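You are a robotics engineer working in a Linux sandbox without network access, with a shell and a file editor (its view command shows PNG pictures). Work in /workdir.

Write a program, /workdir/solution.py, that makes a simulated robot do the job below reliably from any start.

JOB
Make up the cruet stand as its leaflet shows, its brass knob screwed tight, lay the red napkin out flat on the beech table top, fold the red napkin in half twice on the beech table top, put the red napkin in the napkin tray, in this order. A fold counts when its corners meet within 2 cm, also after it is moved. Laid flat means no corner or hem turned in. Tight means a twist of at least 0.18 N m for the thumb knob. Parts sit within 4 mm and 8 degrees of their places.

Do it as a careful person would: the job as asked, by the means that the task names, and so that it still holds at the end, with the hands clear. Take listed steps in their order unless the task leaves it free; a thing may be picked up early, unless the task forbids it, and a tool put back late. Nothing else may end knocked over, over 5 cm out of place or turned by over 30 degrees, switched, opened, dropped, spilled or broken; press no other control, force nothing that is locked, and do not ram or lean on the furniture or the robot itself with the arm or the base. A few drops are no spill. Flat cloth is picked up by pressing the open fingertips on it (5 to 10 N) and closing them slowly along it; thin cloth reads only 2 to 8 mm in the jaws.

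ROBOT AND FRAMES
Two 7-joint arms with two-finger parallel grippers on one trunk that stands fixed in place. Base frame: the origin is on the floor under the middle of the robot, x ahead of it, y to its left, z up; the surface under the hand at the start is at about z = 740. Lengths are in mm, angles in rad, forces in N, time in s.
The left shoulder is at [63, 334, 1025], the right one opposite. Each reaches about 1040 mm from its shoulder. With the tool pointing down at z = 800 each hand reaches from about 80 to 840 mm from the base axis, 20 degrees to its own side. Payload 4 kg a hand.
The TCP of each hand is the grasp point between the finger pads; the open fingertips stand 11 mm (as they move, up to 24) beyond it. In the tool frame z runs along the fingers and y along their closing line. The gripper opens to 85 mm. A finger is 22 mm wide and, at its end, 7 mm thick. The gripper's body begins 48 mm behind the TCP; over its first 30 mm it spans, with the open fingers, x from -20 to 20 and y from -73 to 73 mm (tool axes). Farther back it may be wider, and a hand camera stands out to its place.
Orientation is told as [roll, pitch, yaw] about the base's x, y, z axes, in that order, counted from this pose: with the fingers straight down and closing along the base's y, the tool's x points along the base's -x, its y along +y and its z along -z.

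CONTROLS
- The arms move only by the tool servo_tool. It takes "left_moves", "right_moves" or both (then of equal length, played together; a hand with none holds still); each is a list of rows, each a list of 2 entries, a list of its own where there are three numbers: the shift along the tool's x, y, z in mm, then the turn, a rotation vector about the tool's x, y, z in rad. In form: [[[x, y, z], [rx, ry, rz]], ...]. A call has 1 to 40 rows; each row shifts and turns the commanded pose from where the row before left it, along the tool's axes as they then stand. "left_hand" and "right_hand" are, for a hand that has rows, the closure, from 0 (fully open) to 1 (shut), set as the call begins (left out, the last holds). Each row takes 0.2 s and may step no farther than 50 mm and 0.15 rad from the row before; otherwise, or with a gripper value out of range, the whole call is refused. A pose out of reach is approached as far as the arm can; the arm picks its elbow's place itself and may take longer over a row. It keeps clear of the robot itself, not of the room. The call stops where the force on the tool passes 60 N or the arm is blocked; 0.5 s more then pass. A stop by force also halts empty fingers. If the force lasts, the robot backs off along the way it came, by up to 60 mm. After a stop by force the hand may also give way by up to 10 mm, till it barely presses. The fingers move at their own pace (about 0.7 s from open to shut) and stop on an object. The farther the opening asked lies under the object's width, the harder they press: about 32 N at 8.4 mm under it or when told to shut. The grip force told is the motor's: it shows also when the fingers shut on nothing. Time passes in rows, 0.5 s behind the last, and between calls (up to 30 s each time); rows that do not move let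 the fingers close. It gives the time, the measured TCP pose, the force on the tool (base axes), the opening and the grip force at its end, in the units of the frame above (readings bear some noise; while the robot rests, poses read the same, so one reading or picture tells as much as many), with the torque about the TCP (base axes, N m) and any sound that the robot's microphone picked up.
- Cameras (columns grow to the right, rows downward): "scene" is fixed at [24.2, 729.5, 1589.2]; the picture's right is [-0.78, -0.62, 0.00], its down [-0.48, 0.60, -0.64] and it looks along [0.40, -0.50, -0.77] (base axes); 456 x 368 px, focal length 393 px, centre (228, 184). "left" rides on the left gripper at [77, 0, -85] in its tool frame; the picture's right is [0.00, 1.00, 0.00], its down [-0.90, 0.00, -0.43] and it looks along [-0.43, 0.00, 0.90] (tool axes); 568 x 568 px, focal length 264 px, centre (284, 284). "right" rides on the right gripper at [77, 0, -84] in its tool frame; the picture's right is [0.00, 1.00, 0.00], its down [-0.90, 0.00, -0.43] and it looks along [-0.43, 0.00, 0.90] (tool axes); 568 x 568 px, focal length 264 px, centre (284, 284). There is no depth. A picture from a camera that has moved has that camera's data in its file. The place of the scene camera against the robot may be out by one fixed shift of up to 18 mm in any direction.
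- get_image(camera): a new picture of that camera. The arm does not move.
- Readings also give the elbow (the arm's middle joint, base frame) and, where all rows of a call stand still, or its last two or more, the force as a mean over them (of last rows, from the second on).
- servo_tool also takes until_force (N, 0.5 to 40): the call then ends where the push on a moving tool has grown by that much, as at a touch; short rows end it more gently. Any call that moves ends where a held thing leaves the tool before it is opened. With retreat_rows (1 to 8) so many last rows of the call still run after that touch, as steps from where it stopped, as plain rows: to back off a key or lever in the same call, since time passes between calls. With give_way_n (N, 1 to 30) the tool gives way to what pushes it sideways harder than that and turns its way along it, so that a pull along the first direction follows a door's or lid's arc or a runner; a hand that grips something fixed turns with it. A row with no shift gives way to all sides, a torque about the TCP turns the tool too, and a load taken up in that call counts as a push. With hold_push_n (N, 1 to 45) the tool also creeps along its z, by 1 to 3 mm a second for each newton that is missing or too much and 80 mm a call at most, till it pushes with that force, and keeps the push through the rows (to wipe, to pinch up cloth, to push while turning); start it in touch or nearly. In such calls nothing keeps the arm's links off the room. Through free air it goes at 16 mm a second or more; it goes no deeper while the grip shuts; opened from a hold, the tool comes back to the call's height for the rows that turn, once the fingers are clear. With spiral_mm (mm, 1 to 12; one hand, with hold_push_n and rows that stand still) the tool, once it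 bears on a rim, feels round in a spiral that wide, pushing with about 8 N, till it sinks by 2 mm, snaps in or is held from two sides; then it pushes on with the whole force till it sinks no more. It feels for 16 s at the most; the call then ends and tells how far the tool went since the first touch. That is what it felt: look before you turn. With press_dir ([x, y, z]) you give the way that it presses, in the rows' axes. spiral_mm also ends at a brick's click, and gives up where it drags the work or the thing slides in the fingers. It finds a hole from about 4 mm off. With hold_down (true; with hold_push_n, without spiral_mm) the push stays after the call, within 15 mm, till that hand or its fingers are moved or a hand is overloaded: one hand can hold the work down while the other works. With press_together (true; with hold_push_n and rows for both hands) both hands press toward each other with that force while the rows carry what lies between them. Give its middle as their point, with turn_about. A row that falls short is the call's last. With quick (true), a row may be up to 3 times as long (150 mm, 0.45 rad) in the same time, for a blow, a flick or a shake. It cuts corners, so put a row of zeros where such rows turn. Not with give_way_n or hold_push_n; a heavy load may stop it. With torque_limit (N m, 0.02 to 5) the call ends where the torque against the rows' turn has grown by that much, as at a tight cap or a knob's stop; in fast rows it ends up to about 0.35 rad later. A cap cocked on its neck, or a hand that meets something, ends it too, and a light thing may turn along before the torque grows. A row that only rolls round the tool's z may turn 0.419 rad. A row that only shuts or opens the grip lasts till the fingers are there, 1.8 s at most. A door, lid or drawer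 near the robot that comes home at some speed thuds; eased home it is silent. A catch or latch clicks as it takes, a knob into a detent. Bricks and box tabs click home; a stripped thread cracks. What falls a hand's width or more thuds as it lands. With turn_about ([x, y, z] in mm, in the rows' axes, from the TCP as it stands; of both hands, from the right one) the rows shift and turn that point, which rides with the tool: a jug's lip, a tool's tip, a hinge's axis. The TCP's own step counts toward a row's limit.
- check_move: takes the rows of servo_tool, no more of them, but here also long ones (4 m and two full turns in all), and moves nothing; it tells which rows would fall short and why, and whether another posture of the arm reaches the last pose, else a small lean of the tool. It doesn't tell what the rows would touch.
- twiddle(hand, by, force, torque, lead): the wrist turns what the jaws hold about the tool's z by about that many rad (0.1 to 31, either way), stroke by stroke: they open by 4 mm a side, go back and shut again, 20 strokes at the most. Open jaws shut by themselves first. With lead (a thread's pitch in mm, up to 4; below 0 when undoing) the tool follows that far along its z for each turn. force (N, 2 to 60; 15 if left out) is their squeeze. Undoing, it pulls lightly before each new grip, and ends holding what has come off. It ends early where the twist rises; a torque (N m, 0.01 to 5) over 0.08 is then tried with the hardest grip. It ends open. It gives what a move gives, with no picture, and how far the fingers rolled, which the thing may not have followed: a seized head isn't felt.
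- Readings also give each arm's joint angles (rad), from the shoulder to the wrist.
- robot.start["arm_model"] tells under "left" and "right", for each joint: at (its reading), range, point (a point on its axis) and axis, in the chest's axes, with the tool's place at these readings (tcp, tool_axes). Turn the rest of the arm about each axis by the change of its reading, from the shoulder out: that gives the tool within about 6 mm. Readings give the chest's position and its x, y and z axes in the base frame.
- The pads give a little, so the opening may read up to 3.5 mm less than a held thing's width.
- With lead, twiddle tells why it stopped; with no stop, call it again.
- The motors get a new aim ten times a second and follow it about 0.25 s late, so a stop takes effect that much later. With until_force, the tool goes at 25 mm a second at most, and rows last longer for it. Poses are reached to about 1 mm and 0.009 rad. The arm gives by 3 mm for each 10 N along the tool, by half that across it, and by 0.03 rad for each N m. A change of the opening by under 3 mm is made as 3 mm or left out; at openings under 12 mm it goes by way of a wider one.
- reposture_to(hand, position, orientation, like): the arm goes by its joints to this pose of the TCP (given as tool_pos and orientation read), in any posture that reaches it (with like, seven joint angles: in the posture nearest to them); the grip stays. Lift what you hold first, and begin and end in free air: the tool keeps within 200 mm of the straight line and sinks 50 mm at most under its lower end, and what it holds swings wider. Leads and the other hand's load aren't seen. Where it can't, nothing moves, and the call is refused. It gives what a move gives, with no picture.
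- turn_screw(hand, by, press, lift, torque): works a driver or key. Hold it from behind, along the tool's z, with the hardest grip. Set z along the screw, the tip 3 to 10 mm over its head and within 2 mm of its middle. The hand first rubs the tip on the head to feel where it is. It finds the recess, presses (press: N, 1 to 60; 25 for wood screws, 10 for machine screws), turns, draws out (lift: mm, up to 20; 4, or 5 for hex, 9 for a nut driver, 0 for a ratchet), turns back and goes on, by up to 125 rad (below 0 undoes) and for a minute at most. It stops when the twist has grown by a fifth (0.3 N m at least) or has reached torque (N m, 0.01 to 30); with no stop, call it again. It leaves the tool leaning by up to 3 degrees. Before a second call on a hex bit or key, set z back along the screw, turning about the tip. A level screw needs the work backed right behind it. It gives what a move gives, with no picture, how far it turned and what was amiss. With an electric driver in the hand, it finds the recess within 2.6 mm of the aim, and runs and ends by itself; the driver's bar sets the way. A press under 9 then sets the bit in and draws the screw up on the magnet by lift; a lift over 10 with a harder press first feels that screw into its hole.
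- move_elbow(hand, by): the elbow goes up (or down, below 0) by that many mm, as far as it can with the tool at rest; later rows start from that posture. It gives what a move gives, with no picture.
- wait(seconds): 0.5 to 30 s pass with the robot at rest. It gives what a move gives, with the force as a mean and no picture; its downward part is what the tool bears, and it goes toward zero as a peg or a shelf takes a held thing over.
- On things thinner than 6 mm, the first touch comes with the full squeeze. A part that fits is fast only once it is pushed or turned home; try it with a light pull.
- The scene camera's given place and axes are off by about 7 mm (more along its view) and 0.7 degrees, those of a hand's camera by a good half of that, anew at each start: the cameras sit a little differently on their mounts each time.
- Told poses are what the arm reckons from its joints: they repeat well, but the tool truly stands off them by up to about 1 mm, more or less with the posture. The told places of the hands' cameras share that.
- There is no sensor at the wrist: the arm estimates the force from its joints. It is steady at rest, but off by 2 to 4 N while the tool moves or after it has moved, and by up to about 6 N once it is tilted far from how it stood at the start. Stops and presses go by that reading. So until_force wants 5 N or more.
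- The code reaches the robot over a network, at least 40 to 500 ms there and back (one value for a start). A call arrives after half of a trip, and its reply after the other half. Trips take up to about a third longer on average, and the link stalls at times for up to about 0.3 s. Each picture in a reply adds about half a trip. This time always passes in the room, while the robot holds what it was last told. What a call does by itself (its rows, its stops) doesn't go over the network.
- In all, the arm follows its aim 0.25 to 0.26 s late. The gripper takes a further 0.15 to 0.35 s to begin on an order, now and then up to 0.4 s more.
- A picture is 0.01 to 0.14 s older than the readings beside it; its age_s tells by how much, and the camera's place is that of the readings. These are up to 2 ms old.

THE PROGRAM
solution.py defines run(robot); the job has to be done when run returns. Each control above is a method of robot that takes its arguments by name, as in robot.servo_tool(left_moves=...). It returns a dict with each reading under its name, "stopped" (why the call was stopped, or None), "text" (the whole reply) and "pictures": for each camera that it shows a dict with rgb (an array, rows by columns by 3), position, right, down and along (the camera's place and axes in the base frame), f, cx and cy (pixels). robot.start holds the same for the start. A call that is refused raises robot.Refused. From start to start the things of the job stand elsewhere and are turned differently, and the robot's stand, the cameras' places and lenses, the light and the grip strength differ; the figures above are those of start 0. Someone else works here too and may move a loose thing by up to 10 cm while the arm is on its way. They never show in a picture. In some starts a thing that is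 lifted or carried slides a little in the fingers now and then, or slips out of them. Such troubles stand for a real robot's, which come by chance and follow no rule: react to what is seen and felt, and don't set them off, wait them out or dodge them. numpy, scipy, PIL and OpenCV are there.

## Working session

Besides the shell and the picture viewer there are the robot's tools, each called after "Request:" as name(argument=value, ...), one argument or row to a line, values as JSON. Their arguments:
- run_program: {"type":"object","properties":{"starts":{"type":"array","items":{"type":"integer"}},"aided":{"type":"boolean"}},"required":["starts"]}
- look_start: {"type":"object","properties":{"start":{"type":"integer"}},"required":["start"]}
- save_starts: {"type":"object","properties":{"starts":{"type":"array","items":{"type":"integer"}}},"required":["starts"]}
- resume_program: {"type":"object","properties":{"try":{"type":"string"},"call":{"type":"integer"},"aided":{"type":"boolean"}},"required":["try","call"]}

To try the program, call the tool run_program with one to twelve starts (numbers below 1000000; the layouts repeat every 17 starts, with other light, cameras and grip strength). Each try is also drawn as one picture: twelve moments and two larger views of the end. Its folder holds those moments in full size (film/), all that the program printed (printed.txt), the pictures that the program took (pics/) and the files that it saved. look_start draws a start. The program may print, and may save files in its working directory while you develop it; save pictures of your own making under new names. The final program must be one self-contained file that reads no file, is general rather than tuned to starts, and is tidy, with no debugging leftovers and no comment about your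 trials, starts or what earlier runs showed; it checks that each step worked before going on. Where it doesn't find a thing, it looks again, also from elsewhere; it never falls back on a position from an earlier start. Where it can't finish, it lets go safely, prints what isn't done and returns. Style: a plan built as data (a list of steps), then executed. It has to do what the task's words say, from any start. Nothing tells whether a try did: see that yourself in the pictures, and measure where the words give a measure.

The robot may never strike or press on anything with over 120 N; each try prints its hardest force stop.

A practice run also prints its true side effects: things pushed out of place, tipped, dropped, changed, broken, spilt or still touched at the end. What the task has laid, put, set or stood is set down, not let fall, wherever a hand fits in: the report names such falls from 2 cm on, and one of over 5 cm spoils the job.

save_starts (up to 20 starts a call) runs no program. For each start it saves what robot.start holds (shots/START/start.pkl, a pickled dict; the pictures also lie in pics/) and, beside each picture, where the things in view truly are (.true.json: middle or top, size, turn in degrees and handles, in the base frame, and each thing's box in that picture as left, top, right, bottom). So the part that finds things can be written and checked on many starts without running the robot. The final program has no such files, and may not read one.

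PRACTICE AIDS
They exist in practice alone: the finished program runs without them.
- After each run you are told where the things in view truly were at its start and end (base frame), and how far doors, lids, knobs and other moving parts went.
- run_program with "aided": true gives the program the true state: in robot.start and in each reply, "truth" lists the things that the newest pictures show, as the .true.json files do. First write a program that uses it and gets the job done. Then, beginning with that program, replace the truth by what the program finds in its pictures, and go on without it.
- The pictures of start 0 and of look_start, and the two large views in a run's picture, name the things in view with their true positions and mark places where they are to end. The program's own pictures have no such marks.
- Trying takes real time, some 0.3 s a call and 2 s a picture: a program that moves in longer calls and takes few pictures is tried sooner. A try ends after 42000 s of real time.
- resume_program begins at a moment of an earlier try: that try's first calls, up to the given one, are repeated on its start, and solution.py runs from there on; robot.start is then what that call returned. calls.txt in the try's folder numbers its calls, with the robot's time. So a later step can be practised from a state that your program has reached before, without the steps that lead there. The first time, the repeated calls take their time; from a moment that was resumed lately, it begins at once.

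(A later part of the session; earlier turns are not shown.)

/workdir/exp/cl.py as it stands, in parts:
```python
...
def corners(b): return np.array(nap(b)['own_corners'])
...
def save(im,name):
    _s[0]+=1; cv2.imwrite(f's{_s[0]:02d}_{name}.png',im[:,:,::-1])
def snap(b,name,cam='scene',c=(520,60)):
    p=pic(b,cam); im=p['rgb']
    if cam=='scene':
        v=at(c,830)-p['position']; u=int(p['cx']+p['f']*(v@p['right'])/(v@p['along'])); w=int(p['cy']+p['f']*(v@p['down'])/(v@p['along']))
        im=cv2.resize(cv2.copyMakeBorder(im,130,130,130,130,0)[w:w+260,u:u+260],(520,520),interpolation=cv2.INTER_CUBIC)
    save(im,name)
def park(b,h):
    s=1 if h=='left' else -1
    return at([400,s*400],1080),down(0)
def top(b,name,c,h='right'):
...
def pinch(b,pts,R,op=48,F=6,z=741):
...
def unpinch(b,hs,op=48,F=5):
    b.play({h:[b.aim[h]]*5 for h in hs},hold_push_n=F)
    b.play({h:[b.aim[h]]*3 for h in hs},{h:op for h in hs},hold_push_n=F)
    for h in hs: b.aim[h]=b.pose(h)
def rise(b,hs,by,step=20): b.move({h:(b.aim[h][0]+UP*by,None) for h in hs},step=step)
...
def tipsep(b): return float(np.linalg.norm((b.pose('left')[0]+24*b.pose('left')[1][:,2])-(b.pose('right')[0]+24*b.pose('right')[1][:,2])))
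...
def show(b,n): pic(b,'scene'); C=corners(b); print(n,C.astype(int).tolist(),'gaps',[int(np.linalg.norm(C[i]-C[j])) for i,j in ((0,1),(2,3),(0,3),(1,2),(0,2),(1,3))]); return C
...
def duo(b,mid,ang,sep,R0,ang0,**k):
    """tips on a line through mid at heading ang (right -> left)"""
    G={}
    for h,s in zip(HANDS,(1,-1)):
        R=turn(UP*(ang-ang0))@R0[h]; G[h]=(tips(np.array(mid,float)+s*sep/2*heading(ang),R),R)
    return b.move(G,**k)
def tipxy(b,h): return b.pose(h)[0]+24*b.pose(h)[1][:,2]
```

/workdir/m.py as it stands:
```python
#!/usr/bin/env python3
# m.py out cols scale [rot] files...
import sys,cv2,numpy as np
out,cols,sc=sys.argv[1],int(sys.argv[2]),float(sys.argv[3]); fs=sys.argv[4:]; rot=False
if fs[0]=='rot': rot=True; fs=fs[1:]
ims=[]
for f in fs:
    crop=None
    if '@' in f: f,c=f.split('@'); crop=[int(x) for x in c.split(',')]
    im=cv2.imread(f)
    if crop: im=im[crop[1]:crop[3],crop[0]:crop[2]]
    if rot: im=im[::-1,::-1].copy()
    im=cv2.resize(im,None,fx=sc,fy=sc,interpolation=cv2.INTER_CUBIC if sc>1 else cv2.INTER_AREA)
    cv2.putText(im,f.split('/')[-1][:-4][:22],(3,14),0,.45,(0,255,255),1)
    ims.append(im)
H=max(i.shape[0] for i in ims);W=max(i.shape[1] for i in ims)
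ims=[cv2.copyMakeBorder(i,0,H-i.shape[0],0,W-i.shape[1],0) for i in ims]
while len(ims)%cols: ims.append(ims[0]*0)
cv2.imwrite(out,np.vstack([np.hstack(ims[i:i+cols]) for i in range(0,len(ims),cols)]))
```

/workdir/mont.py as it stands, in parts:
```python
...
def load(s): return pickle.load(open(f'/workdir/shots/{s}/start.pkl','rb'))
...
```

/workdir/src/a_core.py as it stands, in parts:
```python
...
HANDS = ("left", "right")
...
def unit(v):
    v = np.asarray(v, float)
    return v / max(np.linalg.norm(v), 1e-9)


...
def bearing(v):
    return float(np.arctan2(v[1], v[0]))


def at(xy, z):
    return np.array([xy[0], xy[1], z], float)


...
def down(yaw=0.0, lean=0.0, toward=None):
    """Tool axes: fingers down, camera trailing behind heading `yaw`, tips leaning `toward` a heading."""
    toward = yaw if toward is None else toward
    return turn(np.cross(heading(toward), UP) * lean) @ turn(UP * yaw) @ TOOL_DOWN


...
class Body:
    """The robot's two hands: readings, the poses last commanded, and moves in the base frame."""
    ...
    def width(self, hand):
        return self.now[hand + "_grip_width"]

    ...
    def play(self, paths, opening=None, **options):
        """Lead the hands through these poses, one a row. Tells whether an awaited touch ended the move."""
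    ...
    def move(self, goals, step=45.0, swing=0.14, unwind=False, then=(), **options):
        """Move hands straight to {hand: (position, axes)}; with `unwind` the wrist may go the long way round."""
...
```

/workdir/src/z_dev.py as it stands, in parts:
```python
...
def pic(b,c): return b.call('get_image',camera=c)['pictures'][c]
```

```bash
cd /workdir; cat ds.py | head -60; cat sh.sh mk.sh; ls runs | tail -20; python3 -c "
import json
t=json.load(open('shots/0/pics/000_scene.true.json')) if __import__('os').path.exists('shots/0/pics/000_scene.true.json') else None
print(t if t is None else [x for x in (t if isinstance(t,list) else t.get('things',t)) if 'napkin' in x['name']])
"; ls shots/0 shots/0/pics
```

```text
import pickle,cv2,numpy as np,glob
def items(run):
    with open(f'/workdir/runs/{run}/data.pkl','rb') as f:
        while True:
            try: d=pickle.load(f)
            except EOFError: return
            d['run']=run; yield d
def dec(d):
    c=dict(d['pic']); c['rgb']=cv2.imdecode(c.pop('png'),1)
    return {k:(np.array(v,float) if isinstance(v,(list,tuple)) else v) for k,v in c.items()}
def tr(d,name):
    for t in d['truth'] or []:
        if t['name']==name and 'centre' in t: return t
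def runs(p): return sorted((r.split('/')[-2] for r in glob.glob(f'/workdir/runs/{p}*/data.pkl')),key=lambda r:(r[:3],int(r.split('start')[1])))
def sheet(ims,cols,out='/workdir/v/a.png',rgb=True):
    H=max(i.shape[0] for i in ims);W=max(i.shape[1] for i in ims)
    ims=[cv2.copyMakeBorder(i,0,H-i.shape[0],0,W-i.shape[1],0) for i in ims]
    while len(ims)%cols: ims.append(ims[0]*0)
    im=np.vstack([np.hstack(ims[i:i+cols]) for i in range(0,len(ims),cols)])
    cv2.imwrite(out,im[:,:,::-1] if rgb else im)
#!/bin/bash
# sh.sh run cols scale : montage of s??_*.png of the latest (or given) run
cd /workdir; r=${3:-$(ls -d runs/* | tail -1)}; python3 m.py v/a.png ${1:-4} ${2:-0.7} $r/s[0-9]*.png
#!/bin/bash
cd /workdir; cat src/[a-y]_*.py src/z_dev.py "$@" > solution.py; python3 -m py_compile solution.py
018_start33
019_start10
019_start3
020_start1
020_start10
020_start4
021_start0
022_start10
022_start12
022_start9
023_start0
024_start0
025_start0
026_start0
027_start0
028_start0
029_start0
030_start0
031_start0
032_start0
[{'name': 'red napkin', 'centre': [765.0, -213.0, 770.0], 'corners': [[862.0, -172.0, 757.0], [734.0, -90.0, 763.0], [663.0, -251.0, 756.0], [801.0, -341.0, 757.0]], 'top_z': 801.0, 'own_corners': [[749.0, -84.0, 759.0], [663.0, -251.0, 756.0], [801.0, -341.0, 757.0], [862.0, -172.0, 757.0]], 'lies_open': 0.32, 'box': [203, 50, 261, 92]}, {'name': 'napkin tray', 'top': [458.0, -220.0, 745.0], 'size': [222.0, 222.0], 'yaw': -90.0}, {'name': 'napkin tray', 'centre': [458.0, -220.0, 754.0], 'size': [236.0, 236.0, 28.0], 'yaw': -90.0, 'tilt': 0, 'foot_top_z': [740.0, 768.0], 'box': [257, 76, 324, 145]}]
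shots/0:
pics
start.pkl

shots/0/pics:
000_left.json
000_left.png
000_left.true.json
000_right.json
000_right.png
000_right.true.json
000_scene.json
000_scene.png
000_scene.true.json
```

```bash
cd /workdir; ls runs/032_start0 runs/029_start0 runs/028_start0; python3 m.py v/a.png 3 0.8 start0/pics/000_scene.png start0/pics/000_right.png $(ls runs/028_start0/s[0-9]*.png | tail -1) $(ls runs/029_start0/s[0-9]*.png | tail -3)
```

```text
runs/028_start0:
calls.txt
data.pkl
film
film.png
log.txt
pics
printed.txt
s01_d13.png
s02_d02.png
s03_d13b.png
solution.py

runs/029_start0:
calls.txt
data.pkl
film
film.png
log.txt
pics
printed.txt
s01_pinched.png
s02_pinched.png
s03_up.png
s04_fold1.png
s05_pinched.png
s06_half.png
s07_up.png
s08_fold2.png
s09_pinched.png
s10_up.png
solution.py

runs/032_start0:
calls.txt
data.pkl
film
film.png
log.txt
pics
printed.txt
solution.py
```

View /workdir/v/a.png

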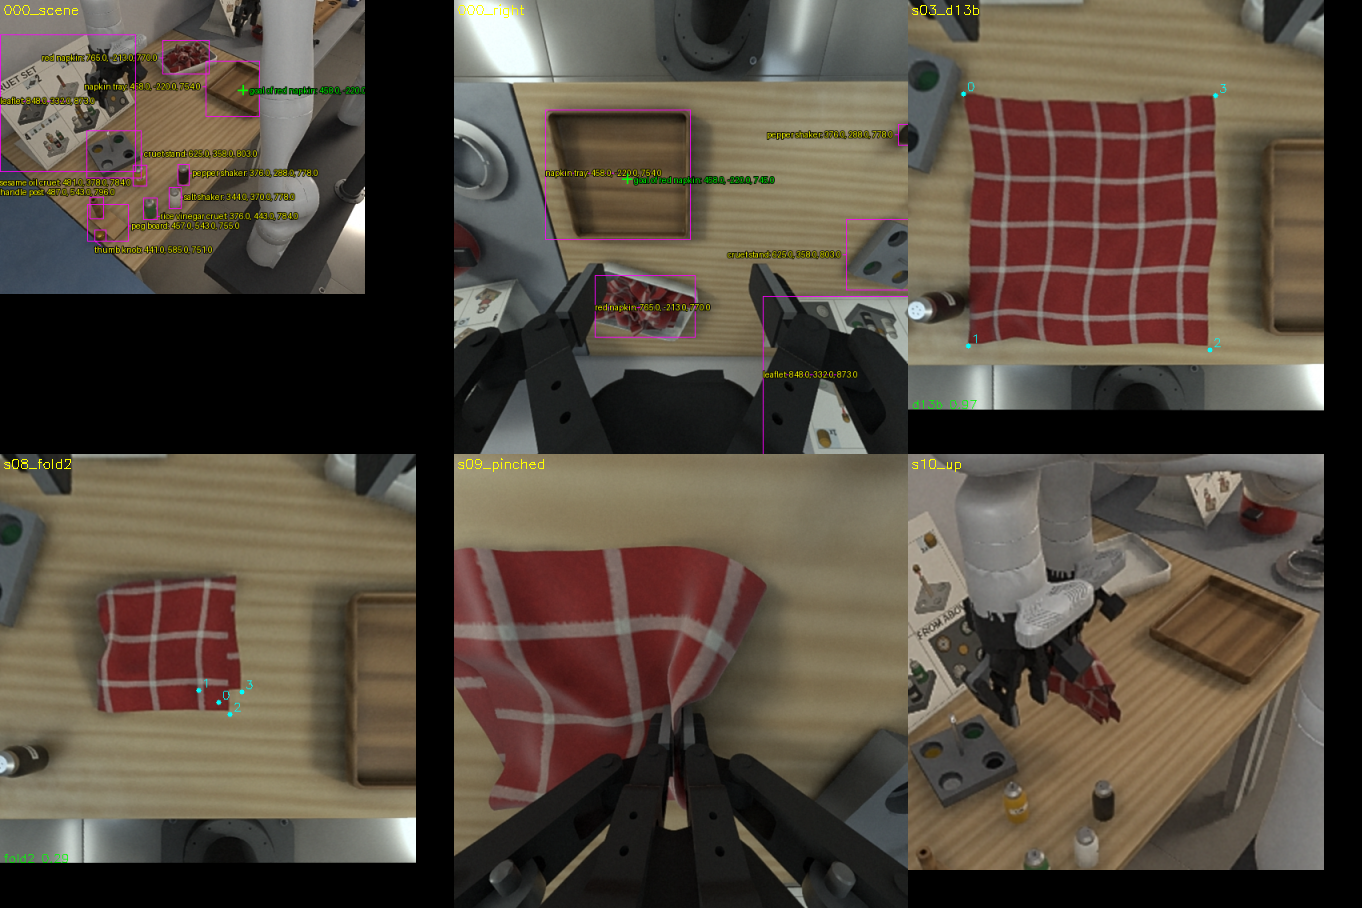

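```bash
cd /workdir; cat >> exp/cl.py <<'E'
def lay_line(b,mid,n,ang,sep,R,path,step=18):
    for s,z in path: duo(b,at(mid+n*s,z),ang,sep,R,ang,step=step)
E
cat > exp/f1.py <<'E'
def run(robot):
    b=Body(robot); c=(500,70); pic(b,'right'); C=corners(b)
    ml,mr=(C[0]+C[3])/2,(C[1]+C[2])/2; e=unit(at(ml-mr,0)); ang=bearing(e); n=np.array([-e[1],e[0],0])
    pts={'left':ml-e*24,'right':mr+e*24}
    R={'left':down(ang+np.pi),'right':down(ang+np.pi)}
    b.move({'right':(at(pts['right']+[0,-60,0],1000),R['right'])},unwind=True)
    pinch(b,pts,R); sep=tipsep(b); m=(tipxy(b,'left')+tipxy(b,'right'))/2
    lay_line(b,m,n,ang,sep,R,[(0,830),(60,920)]); show(b,'up')
    lay_line(b,m,n,ang,sep,R,[(100,915),(40,850),(-50,775),(-100,752)])
    b.play({h:[b.aim[h]] for h in HANDS},{h:40 for h in HANDS})
    rise(b,HANDS,60)
    C=top(b,'fold1',c); show(b,'fold1')
    m=at(C.mean(0),0); n=unit(at(C[0]+C[3]-C[1]-C[2],0)); e=np.array([-n[1],n[0],0]); ang=bearing(e)
    pts={'left':m-e*22,'right':m-e*132}
    R={'left':down(ang+np.pi),'right':down(ang)}
    b.move({'right':(at(pts['right']+[0,-100,0],950),R['right'])},unwind=True)
    pinch(b,pts,R,op=50,F=9); snap(b,'pinched','left'); snap(b,'pinched','right'); show(b,'pinched')
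    sep=tipsep(b); m=(tipxy(b,'left')+tipxy(b,'right'))/2
    lay_line(b,m,n,ang,sep,R,[(0,830),(0,925)]); snap(b,'up'); show(b,'up')
    lay_line(b,m,n,ang,sep,R,[(-100,915),(-40,850),(50,775),(100,754)])
    b.play({h:[b.aim[h]] for h in HANDS},{h:40 for h in HANDS}); snap(b,'opened','left')
    rise(b,HANDS,60)
    C=top(b,'fold2',c); show(b,'fold2')
E
./mk.sh exp/cl.py exp/f1.py
```

```text
(no output)
```

Request:
resume_program(
  try="028_start0",
  call=159,
  aided=true,
)

```text
start 0: the program ran to its end; ended at 481 s after 49 calls; force stops 0; side effects: none; picture: runs/033_start0/film.png
truly, at the start (base frame, mm): cruet stand middle [625.0, 358.0, 803.0], turned -108.0 degrees; handle post middle [487.0, 543.0, 796.0], turned -90.0 degrees; salt shaker middle [344.0, 370.0, 778.0], turned -42.0 degrees; pepper shaker middle [376.0, 288.0, 778.0], turned 62.0 degrees; sesame oil cruet middle [481.0, 378.0, 784.0], turned -110.0 degrees; rice vinegar cruet middle [376.0, 443.0, 784.0], turned -11.0 degrees; thumb knob middle [441.0, 585.0, 751.0], turned -153.0 degrees; red napkin middle [765.0, -213.0, 770.0], its own corners [[749.0, -84.0, 759.0], [663.0, -251.0, 756.0], [801.0, -341.0, 757.0], [862.0, -172.0, 757.0]], 32% lying open; beech table top top [648.0, 100.0, 740.0], turned -90.0 degrees; napkin tray top [458.0, -220.0, 745.0], turned -90.0 degrees; napkin tray middle [458.0, -220.0, 754.0], turned -90.0 degrees; peg board middle [457.0, 543.0, 755.0], turned -90.0 degrees; leaflet middle [848.0, 332.0, 873.0], turned -89.0 degrees
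truly, at the end (base frame, mm): cruet stand middle [625.0, 358.0, 803.0], turned -108.0 degrees; handle post middle [487.0, 543.0, 796.0], turned -90.0 degrees; salt shaker middle [344.0, 370.0, 778.0], turned -42.0 degrees; pepper shaker middle [376.0, 288.0, 778.0], turned 62.0 degrees; sesame oil cruet middle [481.0, 378.0, 784.0], turned -110.0 degrees; rice vinegar cruet middle [376.0, 443.0, 784.0], turned -11.0 degrees; thumb knob middle [441.0, 585.0, 751.0], turned -153.0 degrees; red napkin middle [516.0, 55.0, 748.0], its own corners [[456.0, 152.0, 744.0], [448.0, 143.0, 751.0], [417.0, 51.0, 741.0], [438.0, 60.0, 741.0]], 29% lying open; beech table top top [648.0, 100.0, 740.0], turned -90.0 degrees; napkin tray top [458.0, -220.0, 745.0], turned -90.0 degrees; peg board middle [457.0, 543.0, 755.0], turned -90.0 degrees; napkin tray middle [458.0, -220.0, 754.0], turned -90.0 degrees
pinched [('left', 2.0), ('right', 2.3)]
up [[647, 155, 778], [333, 187, 778], [323, 182, 776], [633, 146, 782]] gaps [315, 312, 17, 11, 325, 302]
fold1 call 22 open 0.51 [[648, 155, 741], [331, 152, 749], [321, 147, 741], [640, 145, 741]] sides [12, 317, 13, 319] diag [327, 309]
fold1 [[648, 155, 741], [331, 152, 749], [321, 147, 741], [640, 145, 741]] gaps [317, 319, 12, 13, 327, 309]
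pinched [('left', 2.0), ('right', 2.3)]
pinched [[629, 154, 741], [349, 146, 749], [334, 136, 741], [633, 133, 741]] gaps [280, 299, 21, 19, 295, 284]
up [[492, 146, 781], [478, 140, 785], [473, 63, 741], [513, 78, 751]] gaps [15, 43, 77, 88, 94, 78]
fold2 call 48 open 0.29 [[456, 152, 744], [448, 143, 751], [417, 51, 741], [438, 60, 741]] sides [93, 13, 97, 22] diag [108, 84]
fold2 [[456, 152, 744], [448, 143, 751], [417, 51, 741], [438, 60, 741]] gaps [13, 22, 93, 97, 108, 84]
```

```bash
cd /workdir; ./sh.sh 3 0.8; grep -v " pic " runs/033_start0/log.txt | cut -c1-260 | tail -24
```

```text
#16 413.4 servo L4 [618.8, 12.8, 776.6] [0.0, 0.0, 3.14] q[1.0, 0.2, 1.1, -0.6] F[0, 1, 0] w2.0 g9.2 R4 [350.0, 13.0, 777.0] [0.0, 0.0, 3.14] q[1.8, 0.3, 0.6, -1.1] F[0, 0, -2] w2.3 g4.5  [8s] 
#17 415.0 servo L1 [618.7, 12.8, 776.8] [0.0, 0.0, 3.14] q[1.0, 0.2, 1.1, -0.6] F[0, 1, 0] w39.9 g0.0 R1 [349.7, 13.1, 776.8] [0.0, 0.0, 3.14] q[1.8, 0.3, 0.6, -1.1] F[0, 1, -2] w40.3 g0.0  [5s] 
#18 416.3 servo L3 [619.1, 12.6, 836.9] [0.0, 0.0, 3.14] q[1.0, 0.2, 1.2, -0.6] F[1, 1, -1] w39.9 g0.1 R3 [349.8, 12.8, 836.7] [0.0, 0.0, 3.14] q[1.8, 0.3, 0.8, -1.1] F[-1, -1, 0] w40.3 g0.0  [1s] 
#19 417.7 servo L3 [618.7, 12.5, 930.9] [0.0, 0.0, 3.14] q[0.8, 0.2, 1.4, -0.6] F[1, 1, -1] w39.9 g0.1 R3 [349.4, 13.7, 930.8] [0.0, -0.0, 3.14] q[1.7, 0.2, 1.0, -1.1] F[1, 0, 1] w40.3 g0.0  [1s] 
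#20 423.1 servo L23 [399.6, 400.3, 1079.6] [0.0, 0.0, -0.0] q[1.7, -0.0, 1.4, -2.9] F[0, 1, 0] w39.9 g0.1  [4s] 
#21 428.5 servo R23 [489.9, 70.3, 1074.8] [-0.0, 0.0, 0.0] q[0.7, 0.7, 1.8, 2.1] F[1, 0, 0] w85.1 g0.1  [3s] 
#24 436.9 servo R34 [484.6, -82.9, 949.8] [0.0, 0.0, 1.57] q[1.5, 0.0, 1.1, -2.1] F[-2, 0, 0] w85.1 g0.2  [5s] 
#25 440.8 servo L12 [485.0, 128.3, 880.9] [0.0, 0.0, -1.57] q[1.7, -0.0, 0.9, -2.0] F[1, 1, 0] w50.2 g0.1 R12 [485.0, 16.3, 879.4] [0.0, 0.0, 1.57] q[1.4, 0.0, 1.1, -2.3] F[-1, 0, 0] w50.5 g0.1  [3s] 
#26 443.1 servo L4 [485.0, 127.8, 769.9] [0.0, 0.0, -1.57] q[1.8, -0.1, 0.6, -2.0] F[0, 0, 0] w50.2 g0.0 R4 [484.9, 15.0, 768.3] [0.0, 0.0, 1.57] q[1.5, 0.0, 0.8, -2.3] F[0, 0, 0] w50.5 g0.0  [4s] 
#27 444.1 servo R1 [484.4, 17.6, 769.2] [0.0, 0.0, 1.57] q[1.5, 0.0, 0.8, -2.3] F[0, 0, 1] w50.5 g0.1  [3s] 
#28 446.0 servo L6 [485.2, 127.2, 762.7] [0.0, 0.0, -1.57] q[1.8, -0.1, 0.6, -2.0] F[-1, 2, 10] w50.8 g1.6 R6 [485.2, 18.3, 762.2] [0.0, 0.0, 1.57] q[1.5, 0.0, 0.8, -2.3] F[-1, -2, 10] w51.2 g2.0  [9s] 
#29 449.4 servo L3 [485.9, 125.8, 765.9] [0.01, -0.0, -1.57] q[1.8, -0.1, 0.6, -2.0] F[0, 0, 9] w2.0 g31.3 R3 [486.9, 19.7, 766.1] [-0.01, -0.0, 1.57] q[1.5, 0.0, 0.8, -2.3] F[0, 1, 8] w2.3 g31.8  [23s] 
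#30 450.4 servo L1 [485.9, 125.8, 765.9] [0.01, -0.0, -1.57] q[1.8, -0.1, 0.6, -2.0] F[0, 0, 9] w2.0 g31.6 R1 [486.9, 19.7, 766.1] [-0.01, -0.0, 1.57] q[1.5, 0.0, 0.8, -2.3] F[0, 1, 8] w2.3 g32.1  [8s] 
#34 453.6 servo L5 [486.4, 126.7, 849.4] [-0.01, 0.0, -1.57] q[1.7, -0.1, 0.9, -2.0] F[1, 0, -1] w2.0 g31.7 R5 [485.9, 18.1, 848.4] [0.0, 0.01, 1.58] q[1.4, 0.0, 1.0, -2.3] F[0, -1, 1] w2.3 g31.9  [15s] 
#35 455.6 servo L6 [485.8, 126.1, 949.1] [0.0, 0.0, -1.57] q[1.6, -0.0, 1.1, -2.0] F[-1, 2, 0] w2.0 g31.9 R6 [486.1, 20.0, 949.2] [0.0, 0.0, 1.57] q[1.2, 0.0, 1.2, -2.3] F[-1, -2, -1] w2.3 g31.7  [12s] 
#38 458.4 servo L6 [385.7, 126.1, 938.0] [0.0, -0.0, -1.57] q[1.9, -0.0, 1.0, -2.1] F[1, 2, 0] w2.0 g32.0 R6 [385.5, 20.0, 938.4] [0.0, 0.0, 1.57] q[1.6, 0.0, 1.1, -2.4] F[0, -3, 0] w2.3 g32.0  [12s] 
#39 460.1 servo L5 [446.5, 125.8, 873.6] [0.0, -0.0, -1.57] q[1.8, -0.0, 0.8, -2.0] F[0, 2, 1] w2.0 g31.4 R5 [446.1, 19.7, 873.5] [0.0, 0.0, 1.57] q[1.5, 0.0, 1.0, -2.3] F[-1, -1, 1] w2.3 g31.8  [10s] 
#40 462.3 servo L7 [537.0, 126.3, 799.1] [0.0, 0.0, -1.57] q[1.6, -0.1, 0.8, -1.9] F[0, 1, 0] w2.0 g31.9 R7 [536.9, 19.4, 798.0] [-0.0, -0.0, 1.57] q[1.3, 0.0, 1.0, -2.2] F[-1, 0, 2] w2.3 g31.5  [14s] 
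#41 463.9 servo L4 [587.0, 126.2, 777.8] [0.0, 0.0, -1.57] q[1.4, -0.1, 0.9, -1.9] F[1, 1, 2] w2.0 g31.9 R4 [586.2, 19.9, 777.9] [-0.0, -0.0, 1.57] q[1.1, 0.0, 1.0, -2.2] F[-3, 0, 0] w2.3 g31.7  [10s] 
#42 465.4 servo L1 [586.3, 126.1, 777.9] [0.0, 0.0, -1.57] q[1.4, -0.1, 0.9, -1.9] F[0, 1, 0] w39.9 g0.0 R1 [586.0, 19.9, 778.2] [-0.0, -0.0, 1.57] q[1.1, 0.0, 1.0, -2.2] F[-3, 0, 0] w40.3 g0.0  [7s] 
#44 467.2 servo L3 [585.7, 126.5, 837.7] [0.0, 0.0, -1.57] q[1.4, -0.1, 1.0, -1.9] F[0, 1, 0] w39.9 g0.1 R3 [585.6, 19.5, 837.0] [-0.0, -0.0, 1.57] q[1.0, 0.0, 1.2, -2.2] F[-2, 1, -2] w40.3 g0.0  [6s] 
#45 468.6 servo L3 [586.1, 127.0, 930.4] [0.0, 0.0, -1.57] q[1.2, -0.0, 1.2, -1.9] F[0, 1, 0] w39.9 g0.1 R3 [585.9, 19.2, 929.5] [-0.0, -0.0, 1.57] q[0.9, 0.0, 1.4, -2.2] F[-2, 0, -1] w40.3 g0.1  [1s] 
#46 472.5 servo L12 [398.6, 400.3, 1078.6] [0.0, -0.0, 0.0] q[1.7, -0.0, 1.4, -2.9] F[0, 1, 0] w39.9 g0.1  [2s] 
#47 480.1 servo R34 [489.5, 69.9, 1075.5] [0.0, 0.01, -0.0] q[0.7, 0.7, 1.8, 2.1] F[-1, 0, 0] w85.1 g0.0  [5s] 
```

View /workdir/v/a.png

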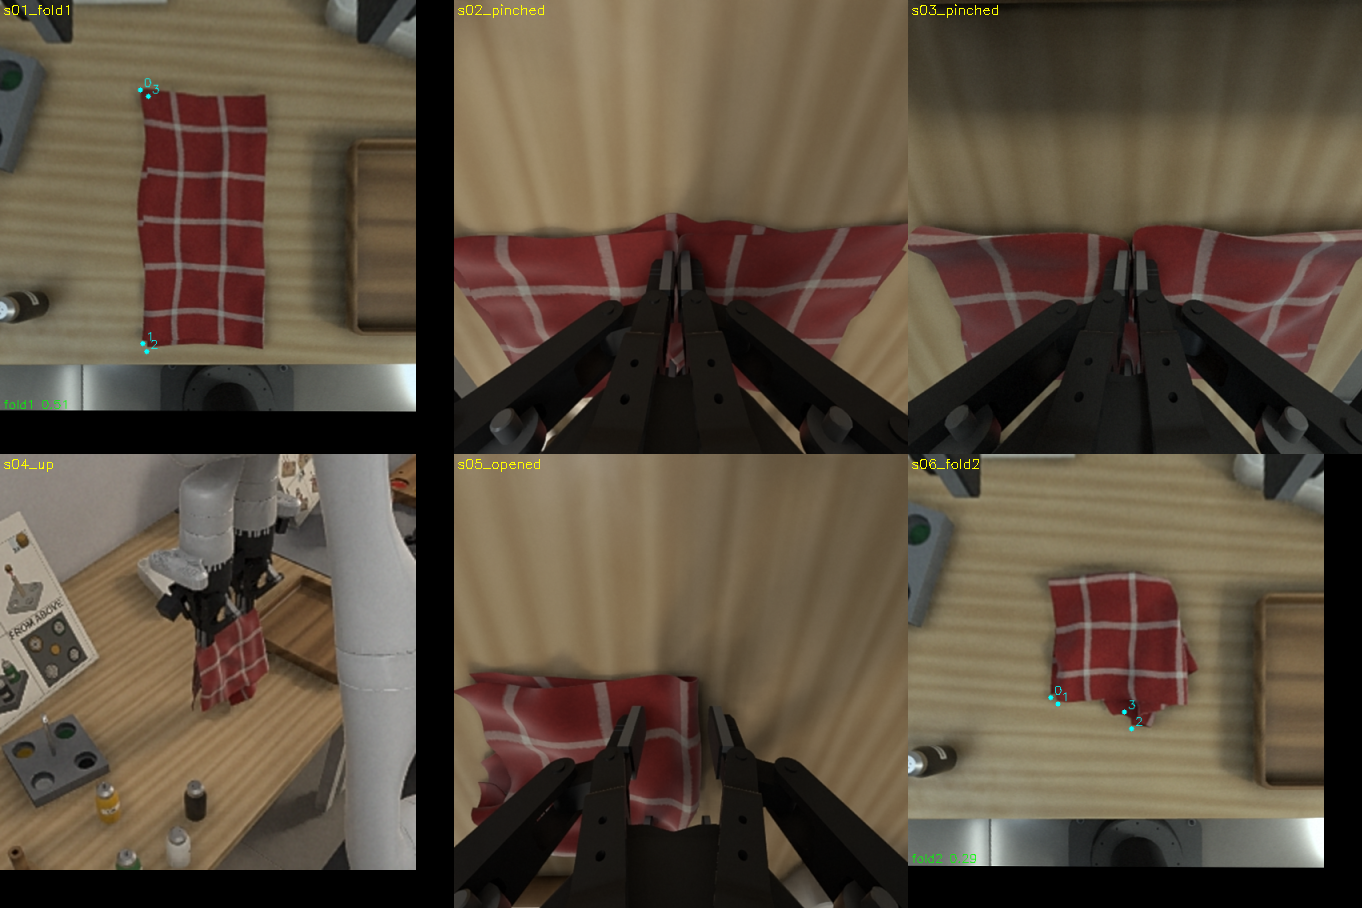

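```bash
cd /workdir; cat runs/030_start0/printed.txt runs/031_start0/printed.txt | cut -c1-170; tail -25 runs/031_start0/solution.py; sed -n 178,184p runs/033_start0/calls.txt | cut -c1-120; cat runs/029_start0/printed.txt | cut -c1-170
```

```text
pinched [('left', 2.0), ('right', 9.6)]
pinched [[471, 234, 744], [464, 227, 753], [459, -48, 741], [474, -48, 741]] gaps [13, 15, 282, 275, 282, 275]
Traceback (most recent call last):
  File "solution.py", line 1538, in run
    duo(b,at(m,930),ang,sep,R,ang,step=20); snap(b,'up'); show(b,'up')
    ~~~^^^^^^^^^^^^^^^^^^^^^^^^^^^^^^^^^^^
  File "solution.py", line 1528, in duo
    return b.move(G,**k)
           ~~~~~~^^^^^^^
  File "solution.py", line 232, in move
    return self.play({h: glide(self.aim[h], g, count, spins[h]) for h, g in goals.items()}, **options)
           ~~~~~~~~~^^^^^^^^^^^^^^^^^^^^^^^^^^^^^^^^^^^^^^^^^^^^^^^^^^^^^^^^^^^^^^^^^^^^^^^^^^^^^^^^^^
  File "solution.py", line 190, in play
    raise OutOfReach(f"the {hand} hand cannot reach {np.round(aim_p)}")
<run_path>.OutOfReach: the right hand cannot reach [595.  89. 955.]
pinched [('right', 2.6)]
2.6 7.1 766.1 [[463, 240, 743], [454, 232, 752], [454, -37, 766], [459, -27, 766]]
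pinched [('right', 2.6)]
2.0 32.0 765.8 [[453, 229, 744], [434, 201, 751], [431, -17, 741], [445, -27, 741]]
pinched [('right', 2.0)]
2.0 5.3 766.2 [[454, 238, 744], [417, 172, 748], [415, -37, 741], [433, -43, 741]]
pinched [('left', 3.3)]
3.3 31.8 766.2 [[437, 181, 741], [427, 172, 776], [403, -35, 741], [423, -38, 741]]
pinched [('left', 2.3)]
2.3 32.0 766.1 [[454, 215, 788], [436, 225, 746], [407, -30, 741], [426, -32, 741]]
end call 67 open 0.47 [[437, 218, 758], [425, 205, 748], [407, -30, 741], [426, -32, 741]] sides [250, 20, 235, 19] diag [250, 237]
398.1840672492981
    b.move({h:(tips(at(p,860),R[h],op),b.leaning(h,tips(at(p,860),R[h],op),R[h],0.985)) for h,p in pts.items()},opening={h:op for h in pts},unwind=True)
    b.move({h:(tips(at(p,749),R[h],op),R[h]) for h,p in pts.items()},step=30)
    b.play({h:[b.aim[h]]*6 for h in pts},hold_push_n=F)
    for h in pts: b.aim[h]=b.pose(h)
    b.play({h:glide(b.aim[h],(b.aim[h][0]+ways[h],b.aim[h][1]),rows) for h in pts},hold_push_n=F)
    for h in pts: b.aim[h]=b.pose(h)
def show(b,n): pic(b,'scene'); C=corners(b); print(n,C.astype(int).tolist(),'gaps',[int(np.linalg.norm(C[i]-C[j])) for i,j in ((0,1),(2,3),(0,3),(1,2),(0,2),(1,3))]); return C
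def one(b,h,p,R,**k): return b.go(h,np.array(p,float)-24*R[:,2],R,**k)
def duo(b,mid,ang,sep,R0,ang0,**k):
    """tips on a line through mid at heading ang (right -> left)"""
    G={}
    for h,s in zip(HANDS,(1,-1)):
        R=turn(UP*(ang-ang0))@R0[h]; G[h]=(tips(np.array(mid,float)+s*sep/2*heading(ang),R),R)
    return b.move(G,**k)
def tipxy(b,h): return b.pose(h)[0]+24*b.pose(h)[1][:,2]
def run(robot):
    b=Body(robot); c=(500,70); pic(b,'right'); C=corners(b); t0=_time.time(); h='right'
    for y,op,F,dx,lean in ((-25,48,6,20,0),(35,48,10,20,0),(95,48,3.5,20,0),(155,70,6,20,0),(215,48,6,8,0)):
        h='right' if y<100 else 'left'
        if y==155: b.move({'right':park(b,'right')})
        p=at([460+dx,y],0); R=down(0,lean)
        pinch(b,{h:p},{h:R},op=op,F=F); z=b.pose(h)[0][2]
        rise(b,[h],40); q=pic(b,h); save(q['rgb'][170:420,134:434],f'{op}_{F}_{dx}_w{b.width(h)}'); print(b.width(h),b.now[h+'_grip_force'],z,corners(b).astype(int).tolist())
        rise(b,[h],-36); unpinch(b,[h],op); rise(b,[h],30)
    top(b,'end',c); print(_time.time()-t0)
178 417.7 s servo_tool
179 423.1 s servo_tool
180 428.5 s servo_tool
181 428.7 s get_image
182 429.1 s get_image
183 436.9 s servo_tool
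184 440.8 s servo_tool
pinched [('left', 2.0), ('right', 2.0)]
pinched [[627, 275, 741], [349, 273, 749], [342, -43, 741], [624, -45, 741]] gaps [278, 282, 320, 316, 427, 420]
up [[490, 250, 783], [487, 243, 789], [493, -66, 781], [504, -65, 785]] gaps [9, 11, 315, 309, 316, 308]
fold1 call 24 open 0.52 [[472, 254, 743], [465, 247, 753], [455, -67, 741], [465, -64, 741]] sides [318, 14, 314, 10] diag [321, 311]
fold1 [[472, 254, 743], [465, 247, 753], [455, -67, 741], [465, -64, 741]] gaps [14, 10, 318, 314, 321, 311]
pinched [('right', 2.6)]
up [[482, 120, 791], [483, 127, 794], [464, 88, 787], [491, 108, 771]] gaps [7, 37, 25, 43, 36, 30]
fold2 call 47 open 0.29 [[450, 57, 741], [465, 82, 740], [435, 43, 741], [463, 28, 741]] sides [31, 29, 49, 31] diag [20, 54]
fold2 [[450, 57, 741], [465, 82, 740], [435, 43, 741], [463, 28, 741]] gaps [29, 31, 31, 49, 20, 54]
pinched [('right', 3.6)]
up [[457, 175, 801], [468, 186, 815], [444, 159, 798], [474, 169, 779]] gaps [20, 36, 28, 39, 20, 40]
```

```bash
cd /workdir; cat > exp/f2.py <<'E'
def run(robot):
    b=Body(robot); c=(500,70); pic(b,'right'); C=corners(b); t0=_time.time()
    b.move({'right':park(b,'right')})
    h='left'; R=down(-np.pi/2)
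    for op,F in ((50,6),(50,14),(50,25),(80,6),(80,14)):
        C0=corners(b); m=C0.mean(0); p=at([m[0],m[1]-30],0)
        pinch(b,{h:p},{h:R},op=op,F=F); q=pic(b,h); C=corners(b); save(q['rgb'][170:420,134:434],f'{op}_{F}_w{b.width(h)}')
        print(op,F,'shrink top',int((C0[0]-C0[1])[0]-(C[0]-C[1])[0]),'low',int((C0[3]-C0[2])[0]-(C[3]-C[2])[0]),'t',b.now.get('time_s'))
        unpinch(b,[h],op,F); rise(b,[h],20); pic(b,h); C=corners(b); print('   after',(C-C0)[:,:2].astype(int).tolist())
    top(b,'end',c); print(_time.time()-t0)
E
./mk.sh exp/cl.py exp/f2.py
```

```text
(no output)
```

Request:
resume_program(
  try="033_start0",
  call=182,
  aided=true,
)

```text
start 0: the program crashed; ended at 469 s after 22 calls; force stops 0; side effects: none; picture: runs/034_start0/film.png
truly, at the start (base frame, mm): cruet stand middle [625.0, 358.0, 803.0], turned -108.0 degrees; handle post middle [487.0, 543.0, 796.0], turned -90.0 degrees; salt shaker middle [344.0, 370.0, 778.0], turned -42.0 degrees; pepper shaker middle [376.0, 288.0, 778.0], turned 62.0 degrees; sesame oil cruet middle [481.0, 378.0, 784.0], turned -110.0 degrees; rice vinegar cruet middle [376.0, 443.0, 784.0], turned -11.0 degrees; thumb knob middle [441.0, 585.0, 751.0], turned -153.0 degrees; red napkin middle [765.0, -213.0, 770.0], its own corners [[749.0, -84.0, 759.0], [663.0, -251.0, 756.0], [801.0, -341.0, 757.0], [862.0, -172.0, 757.0]], 32% lying open; beech table top top [648.0, 100.0, 740.0], turned -90.0 degrees; napkin tray top [458.0, -220.0, 745.0], turned -90.0 degrees; napkin tray middle [458.0, -220.0, 754.0], turned -90.0 degrees; peg board middle [457.0, 543.0, 755.0], turned -90.0 degrees; leaflet middle [848.0, 332.0, 873.0], turned -89.0 degrees
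truly, at the end (base frame, mm): cruet stand middle [625.0, 358.0, 803.0], turned -108.0 degrees; handle post middle [487.0, 543.0, 796.0], turned -90.0 degrees; salt shaker middle [344.0, 370.0, 778.0], turned -42.0 degrees; pepper shaker middle [376.0, 288.0, 778.0], turned 62.0 degrees; sesame oil cruet middle [481.0, 378.0, 784.0], turned -110.0 degrees; rice vinegar cruet middle [376.0, 443.0, 784.0], turned -11.0 degrees; thumb knob middle [441.0, 585.0, 751.0], turned -153.0 degrees; red napkin middle [483.0, 85.0, 743.0], its own corners [[636.0, 171.0, 741.0], [359.0, 172.0, 748.0], [330.0, 161.0, 741.0], [639.0, 149.0, 741.0]], 49% lying open; beech table top top [648.0, 100.0, 740.0], turned -90.0 degrees; napkin tray top [458.0, -220.0, 745.0], turned -90.0 degrees; napkin tray middle [458.0, -220.0, 754.0], turned -90.0 degrees; splash collar middle [423.0, -515.0, 753.0], turned -90.0 degrees; leaflet middle [848.0, 332.0, 873.0], turned -89.0 degrees; peg board middle [457.0, 543.0, 755.0], turned -90.0 degrees; enamel pot middle [598.0, -635.0, 781.0], turned -90.0 degrees; pot ring middle [413.0, -680.0, 747.0], turned -90.0 degrees
pinched [('left', 2.0)]
50 6 shrink top 45 low 13 t 445.4
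   after [[-18, 16], [13, 10], [-1, 1], [-2, 3]]
pinched [('left', 4.0)]
50 14 shrink top 34 low 32 t 463.3
Traceback (most recent call last):
  File "solution.py", line 1540, in run
    unpinch(b,[h],op,F); rise(b,[h],20); pic(b,h); C=corners(b); print('   after',(C-C0)[:,:2].astype(int).tolist())
                         ~~~~^^^^^^^^^^
  File "solution.py", line 1506, in rise
    def rise(b,hs,by,step=20): b.move({h:(b.aim[h][0]+UP*by,None) for h in hs},step=step)
                               ~~~~~~^^^^^^^^^^^^^^^^^^^^^^^^^^^^^^^^^^^^^^^^^^^^^^^^^^^^
  File "solution.py", line 232, in move
    return self.play({h: glide(self.aim[h], g, count, spins[h]) for h, g in goals.items()}, **options)
           ~~~~~~~~~^^^^^^^^^^^^^^^^^^^^^^^^^^^^^^^^^^^^^^^^^^^^^^^^^^^^^^^^^^^^^^^^^^^^^^^^^^^^^^^^^^
  File "solution.py", line 194, in play
    raise Failed(stopped)
<run_path>.Failed: stopped in row 1 (left hand): the held thing left the tool; the commanded pose is now the measured one
```

```bash
cd /workdir; ./sh.sh 3 1
```

```text
(no output)
```

View /workdir/v/a.png

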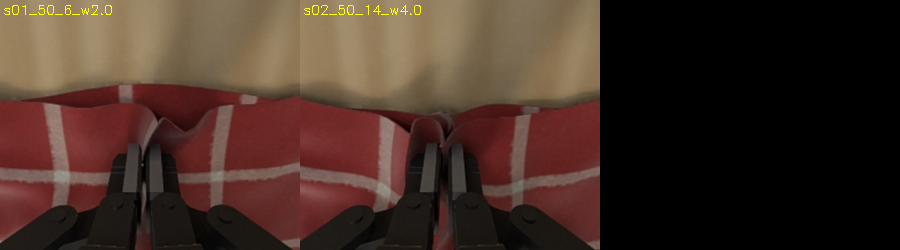

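```bash
cd /workdir; cut -c1-230 runs/034_start0/log.txt | tail -20
```

```text
#3 436.2 servo L12 [486.4, 119.9, 880.9] [0.0, 0.0, -1.57] q[1.7, -0.0, 0.9, -2.0] F[0, 1, 0] w50.5 g0.1  [2s] 
#4 437.8 servo L4 [486.3, 119.5, 769.8] [0.0, 0.0, -1.57] q[1.8, -0.0, 0.6, -2.0] F[1, 1, 0] w50.5 g0.0  [1s] 
#5 438.8 servo L1 [485.4, 120.1, 769.1] [-0.0, -0.0, -1.58] q[1.8, -0.0, 0.6, -2.0] F[0, 1, -1] w50.2 g0.1  [2s] 
#6 440.7 servo L6 [486.3, 119.7, 762.6] [0.0, -0.0, -1.58] q[1.8, -0.0, 0.6, -2.0] F[0, 2, 6] w50.5 g1.0  [5s] 
#7 444.5 servo L3 [486.6, 119.7, 765.8] [0.0, -0.01, -1.57] q[1.8, -0.0, 0.6, -2.0] F[0, 0, 4] w2.0 g32.2  [15s] 
#8 445.4 servo L1 [486.6, 119.7, 765.8] [0.0, -0.01, -1.57] q[1.8, -0.0, 0.6, -2.0] F[0, 0, 4] w2.0 g31.7  [4s] 
#9   pic left [[626.0, 172.0, 741.0], [354.0, 162.0, 749.0], [329.0, 153.0, 741.0], [635.0, 149.0, 741.0]] 0.49
#10 447.6 servo L5 [486.6, 119.7, 765.7] [0.0, -0.01, -1.57] q[1.8, -0.0, 0.6, -2.0] F[0, 0, 6] w2.0 g31.7  [9s] 
#11 449.8 servo L3 [485.8, 119.8, 762.4] [0.0, -0.0, -1.57] q[1.8, -0.0, 0.6, -2.0] F[-1, 2, 8] w50.8 g0.9  [8s] 
#12 450.8 servo L1 [485.2, 120.2, 778.6] [0.0, -0.0, -1.57] q[1.8, -0.0, 0.6, -2.0] F[0, 2, 0] w50.5 g0.0  [3s] 
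#13   pic left [[630.0, 171.0, 741.0], [344.0, 162.0, 748.0], [320.0, 148.0, 741.0], [638.0, 148.0, 741.0]] 0.51
#14 452.6 servo L3 [484.1, 127.9, 881.6] [-0.0, -0.0, -1.57] q[1.7, -0.0, 0.9, -2.0] F[0, 2, -2] w50.5 g0.0  [1s] 
#15 454.1 servo L4 [483.9, 126.9, 769.4] [-0.0, 0.0, -1.57] q[1.8, -0.0, 0.6, -2.0] F[1, 0, 0] w50.5 g0.0  [2s] 
#16 456.1 servo L6 [484.0, 126.9, 762.2] [-0.0, 0.0, -1.57] q[1.8, -0.0, 0.6, -2.0] F[-2, 2, 14] w51.5 g3.4  [6s] 
#17 462.3 servo L3 [485.1, 125.5, 766.0] [0.01, 0.0, -1.57] q[1.8, -0.0, 0.6, -2.0] F[-1, 2, 15] w4.0 g7.5  [28s] 
#18 463.3 servo L1 [485.1, 125.5, 766.0] [0.01, 0.0, -1.57] q[1.8, -0.0, 0.6, -2.0] F[-1, 2, 15] w4.0 g7.4  [5s] 
#19   pic left [[623.0, 176.0, 741.0], [371.0, 172.0, 749.0], [342.0, 166.0, 741.0], [628.0, 155.0, 741.0]] 0.46
#20 465.5 servo L5 [485.1, 125.5, 766.0] [0.01, 0.0, -1.57] q[1.8, -0.0, 0.6, -2.0] F[0, 2, 13] w4.0 g7.7  [11s] 
#21 467.4 servo L3 [485.0, 126.1, 761.9] [-0.0, -0.0, -1.57] q[1.8, -0.0, 0.6, -2.0] F[0, 1, 14] w52.1 g2.1  [9s] 
#22 468.5 servo L1 [482.9, 127.3, 775.4] [-0.0, -0.0, -1.57] q[1.8, -0.0, 0.6, -2.0] F[0, 1, 0] w40.3 g0.0 stopped in row 1 (left hand): the held thing left the tool; the commanded p [3s] 
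```

```bash
cd /workdir; cat >> exp/cl.py <<'E'
_play=Body.play
def _play2(self,*a,**k):
    try: return _play(self,*a,**k)
    except Failed as e:
        if 'left the tool' not in str(e): raise
        print('(left the tool)'); return False
Body.play=_play2
E
cat > exp/f1.py <<'E'
def run(robot):
    b=Body(robot); c=(500,70); pic(b,'right'); C=corners(b)
    m=at(C.mean(0),0); n=unit(at(C[0]+C[3]-C[1]-C[2],0)); e=np.array([-n[1],n[0],0]); ang=bearing(e)
    pts={'left':m-e*22,'right':m-e*132}
    R={'left':down(ang+np.pi),'right':down(ang)}
    b.move({'right':(at(pts['right']+[0,-100,0],950),R['right'])},unwind=True)
    pinch(b,pts,R,op=50,F=18); snap(b,'pinched','left'); snap(b,'pinched','right'); show(b,'pinched')
    sep=tipsep(b); m=(tipxy(b,'left')+tipxy(b,'right'))/2
    lay_line(b,m,n,ang,sep,R,[(0,830),(0,925)]); snap(b,'up'); show(b,'up')
    lay_line(b,m,n,ang,sep,R,[(-100,915),(-40,850),(50,775),(100,754)])
    b.play({h:[b.aim[h]] for h in HANDS},{h:40 for h in HANDS}); snap(b,'opened','left')
    rise(b,HANDS,60)
    C=top(b,'fold2',c); show(b,'fold2')
E
./mk.sh exp/cl.py exp/f1.py
```

```text
(no output)
```

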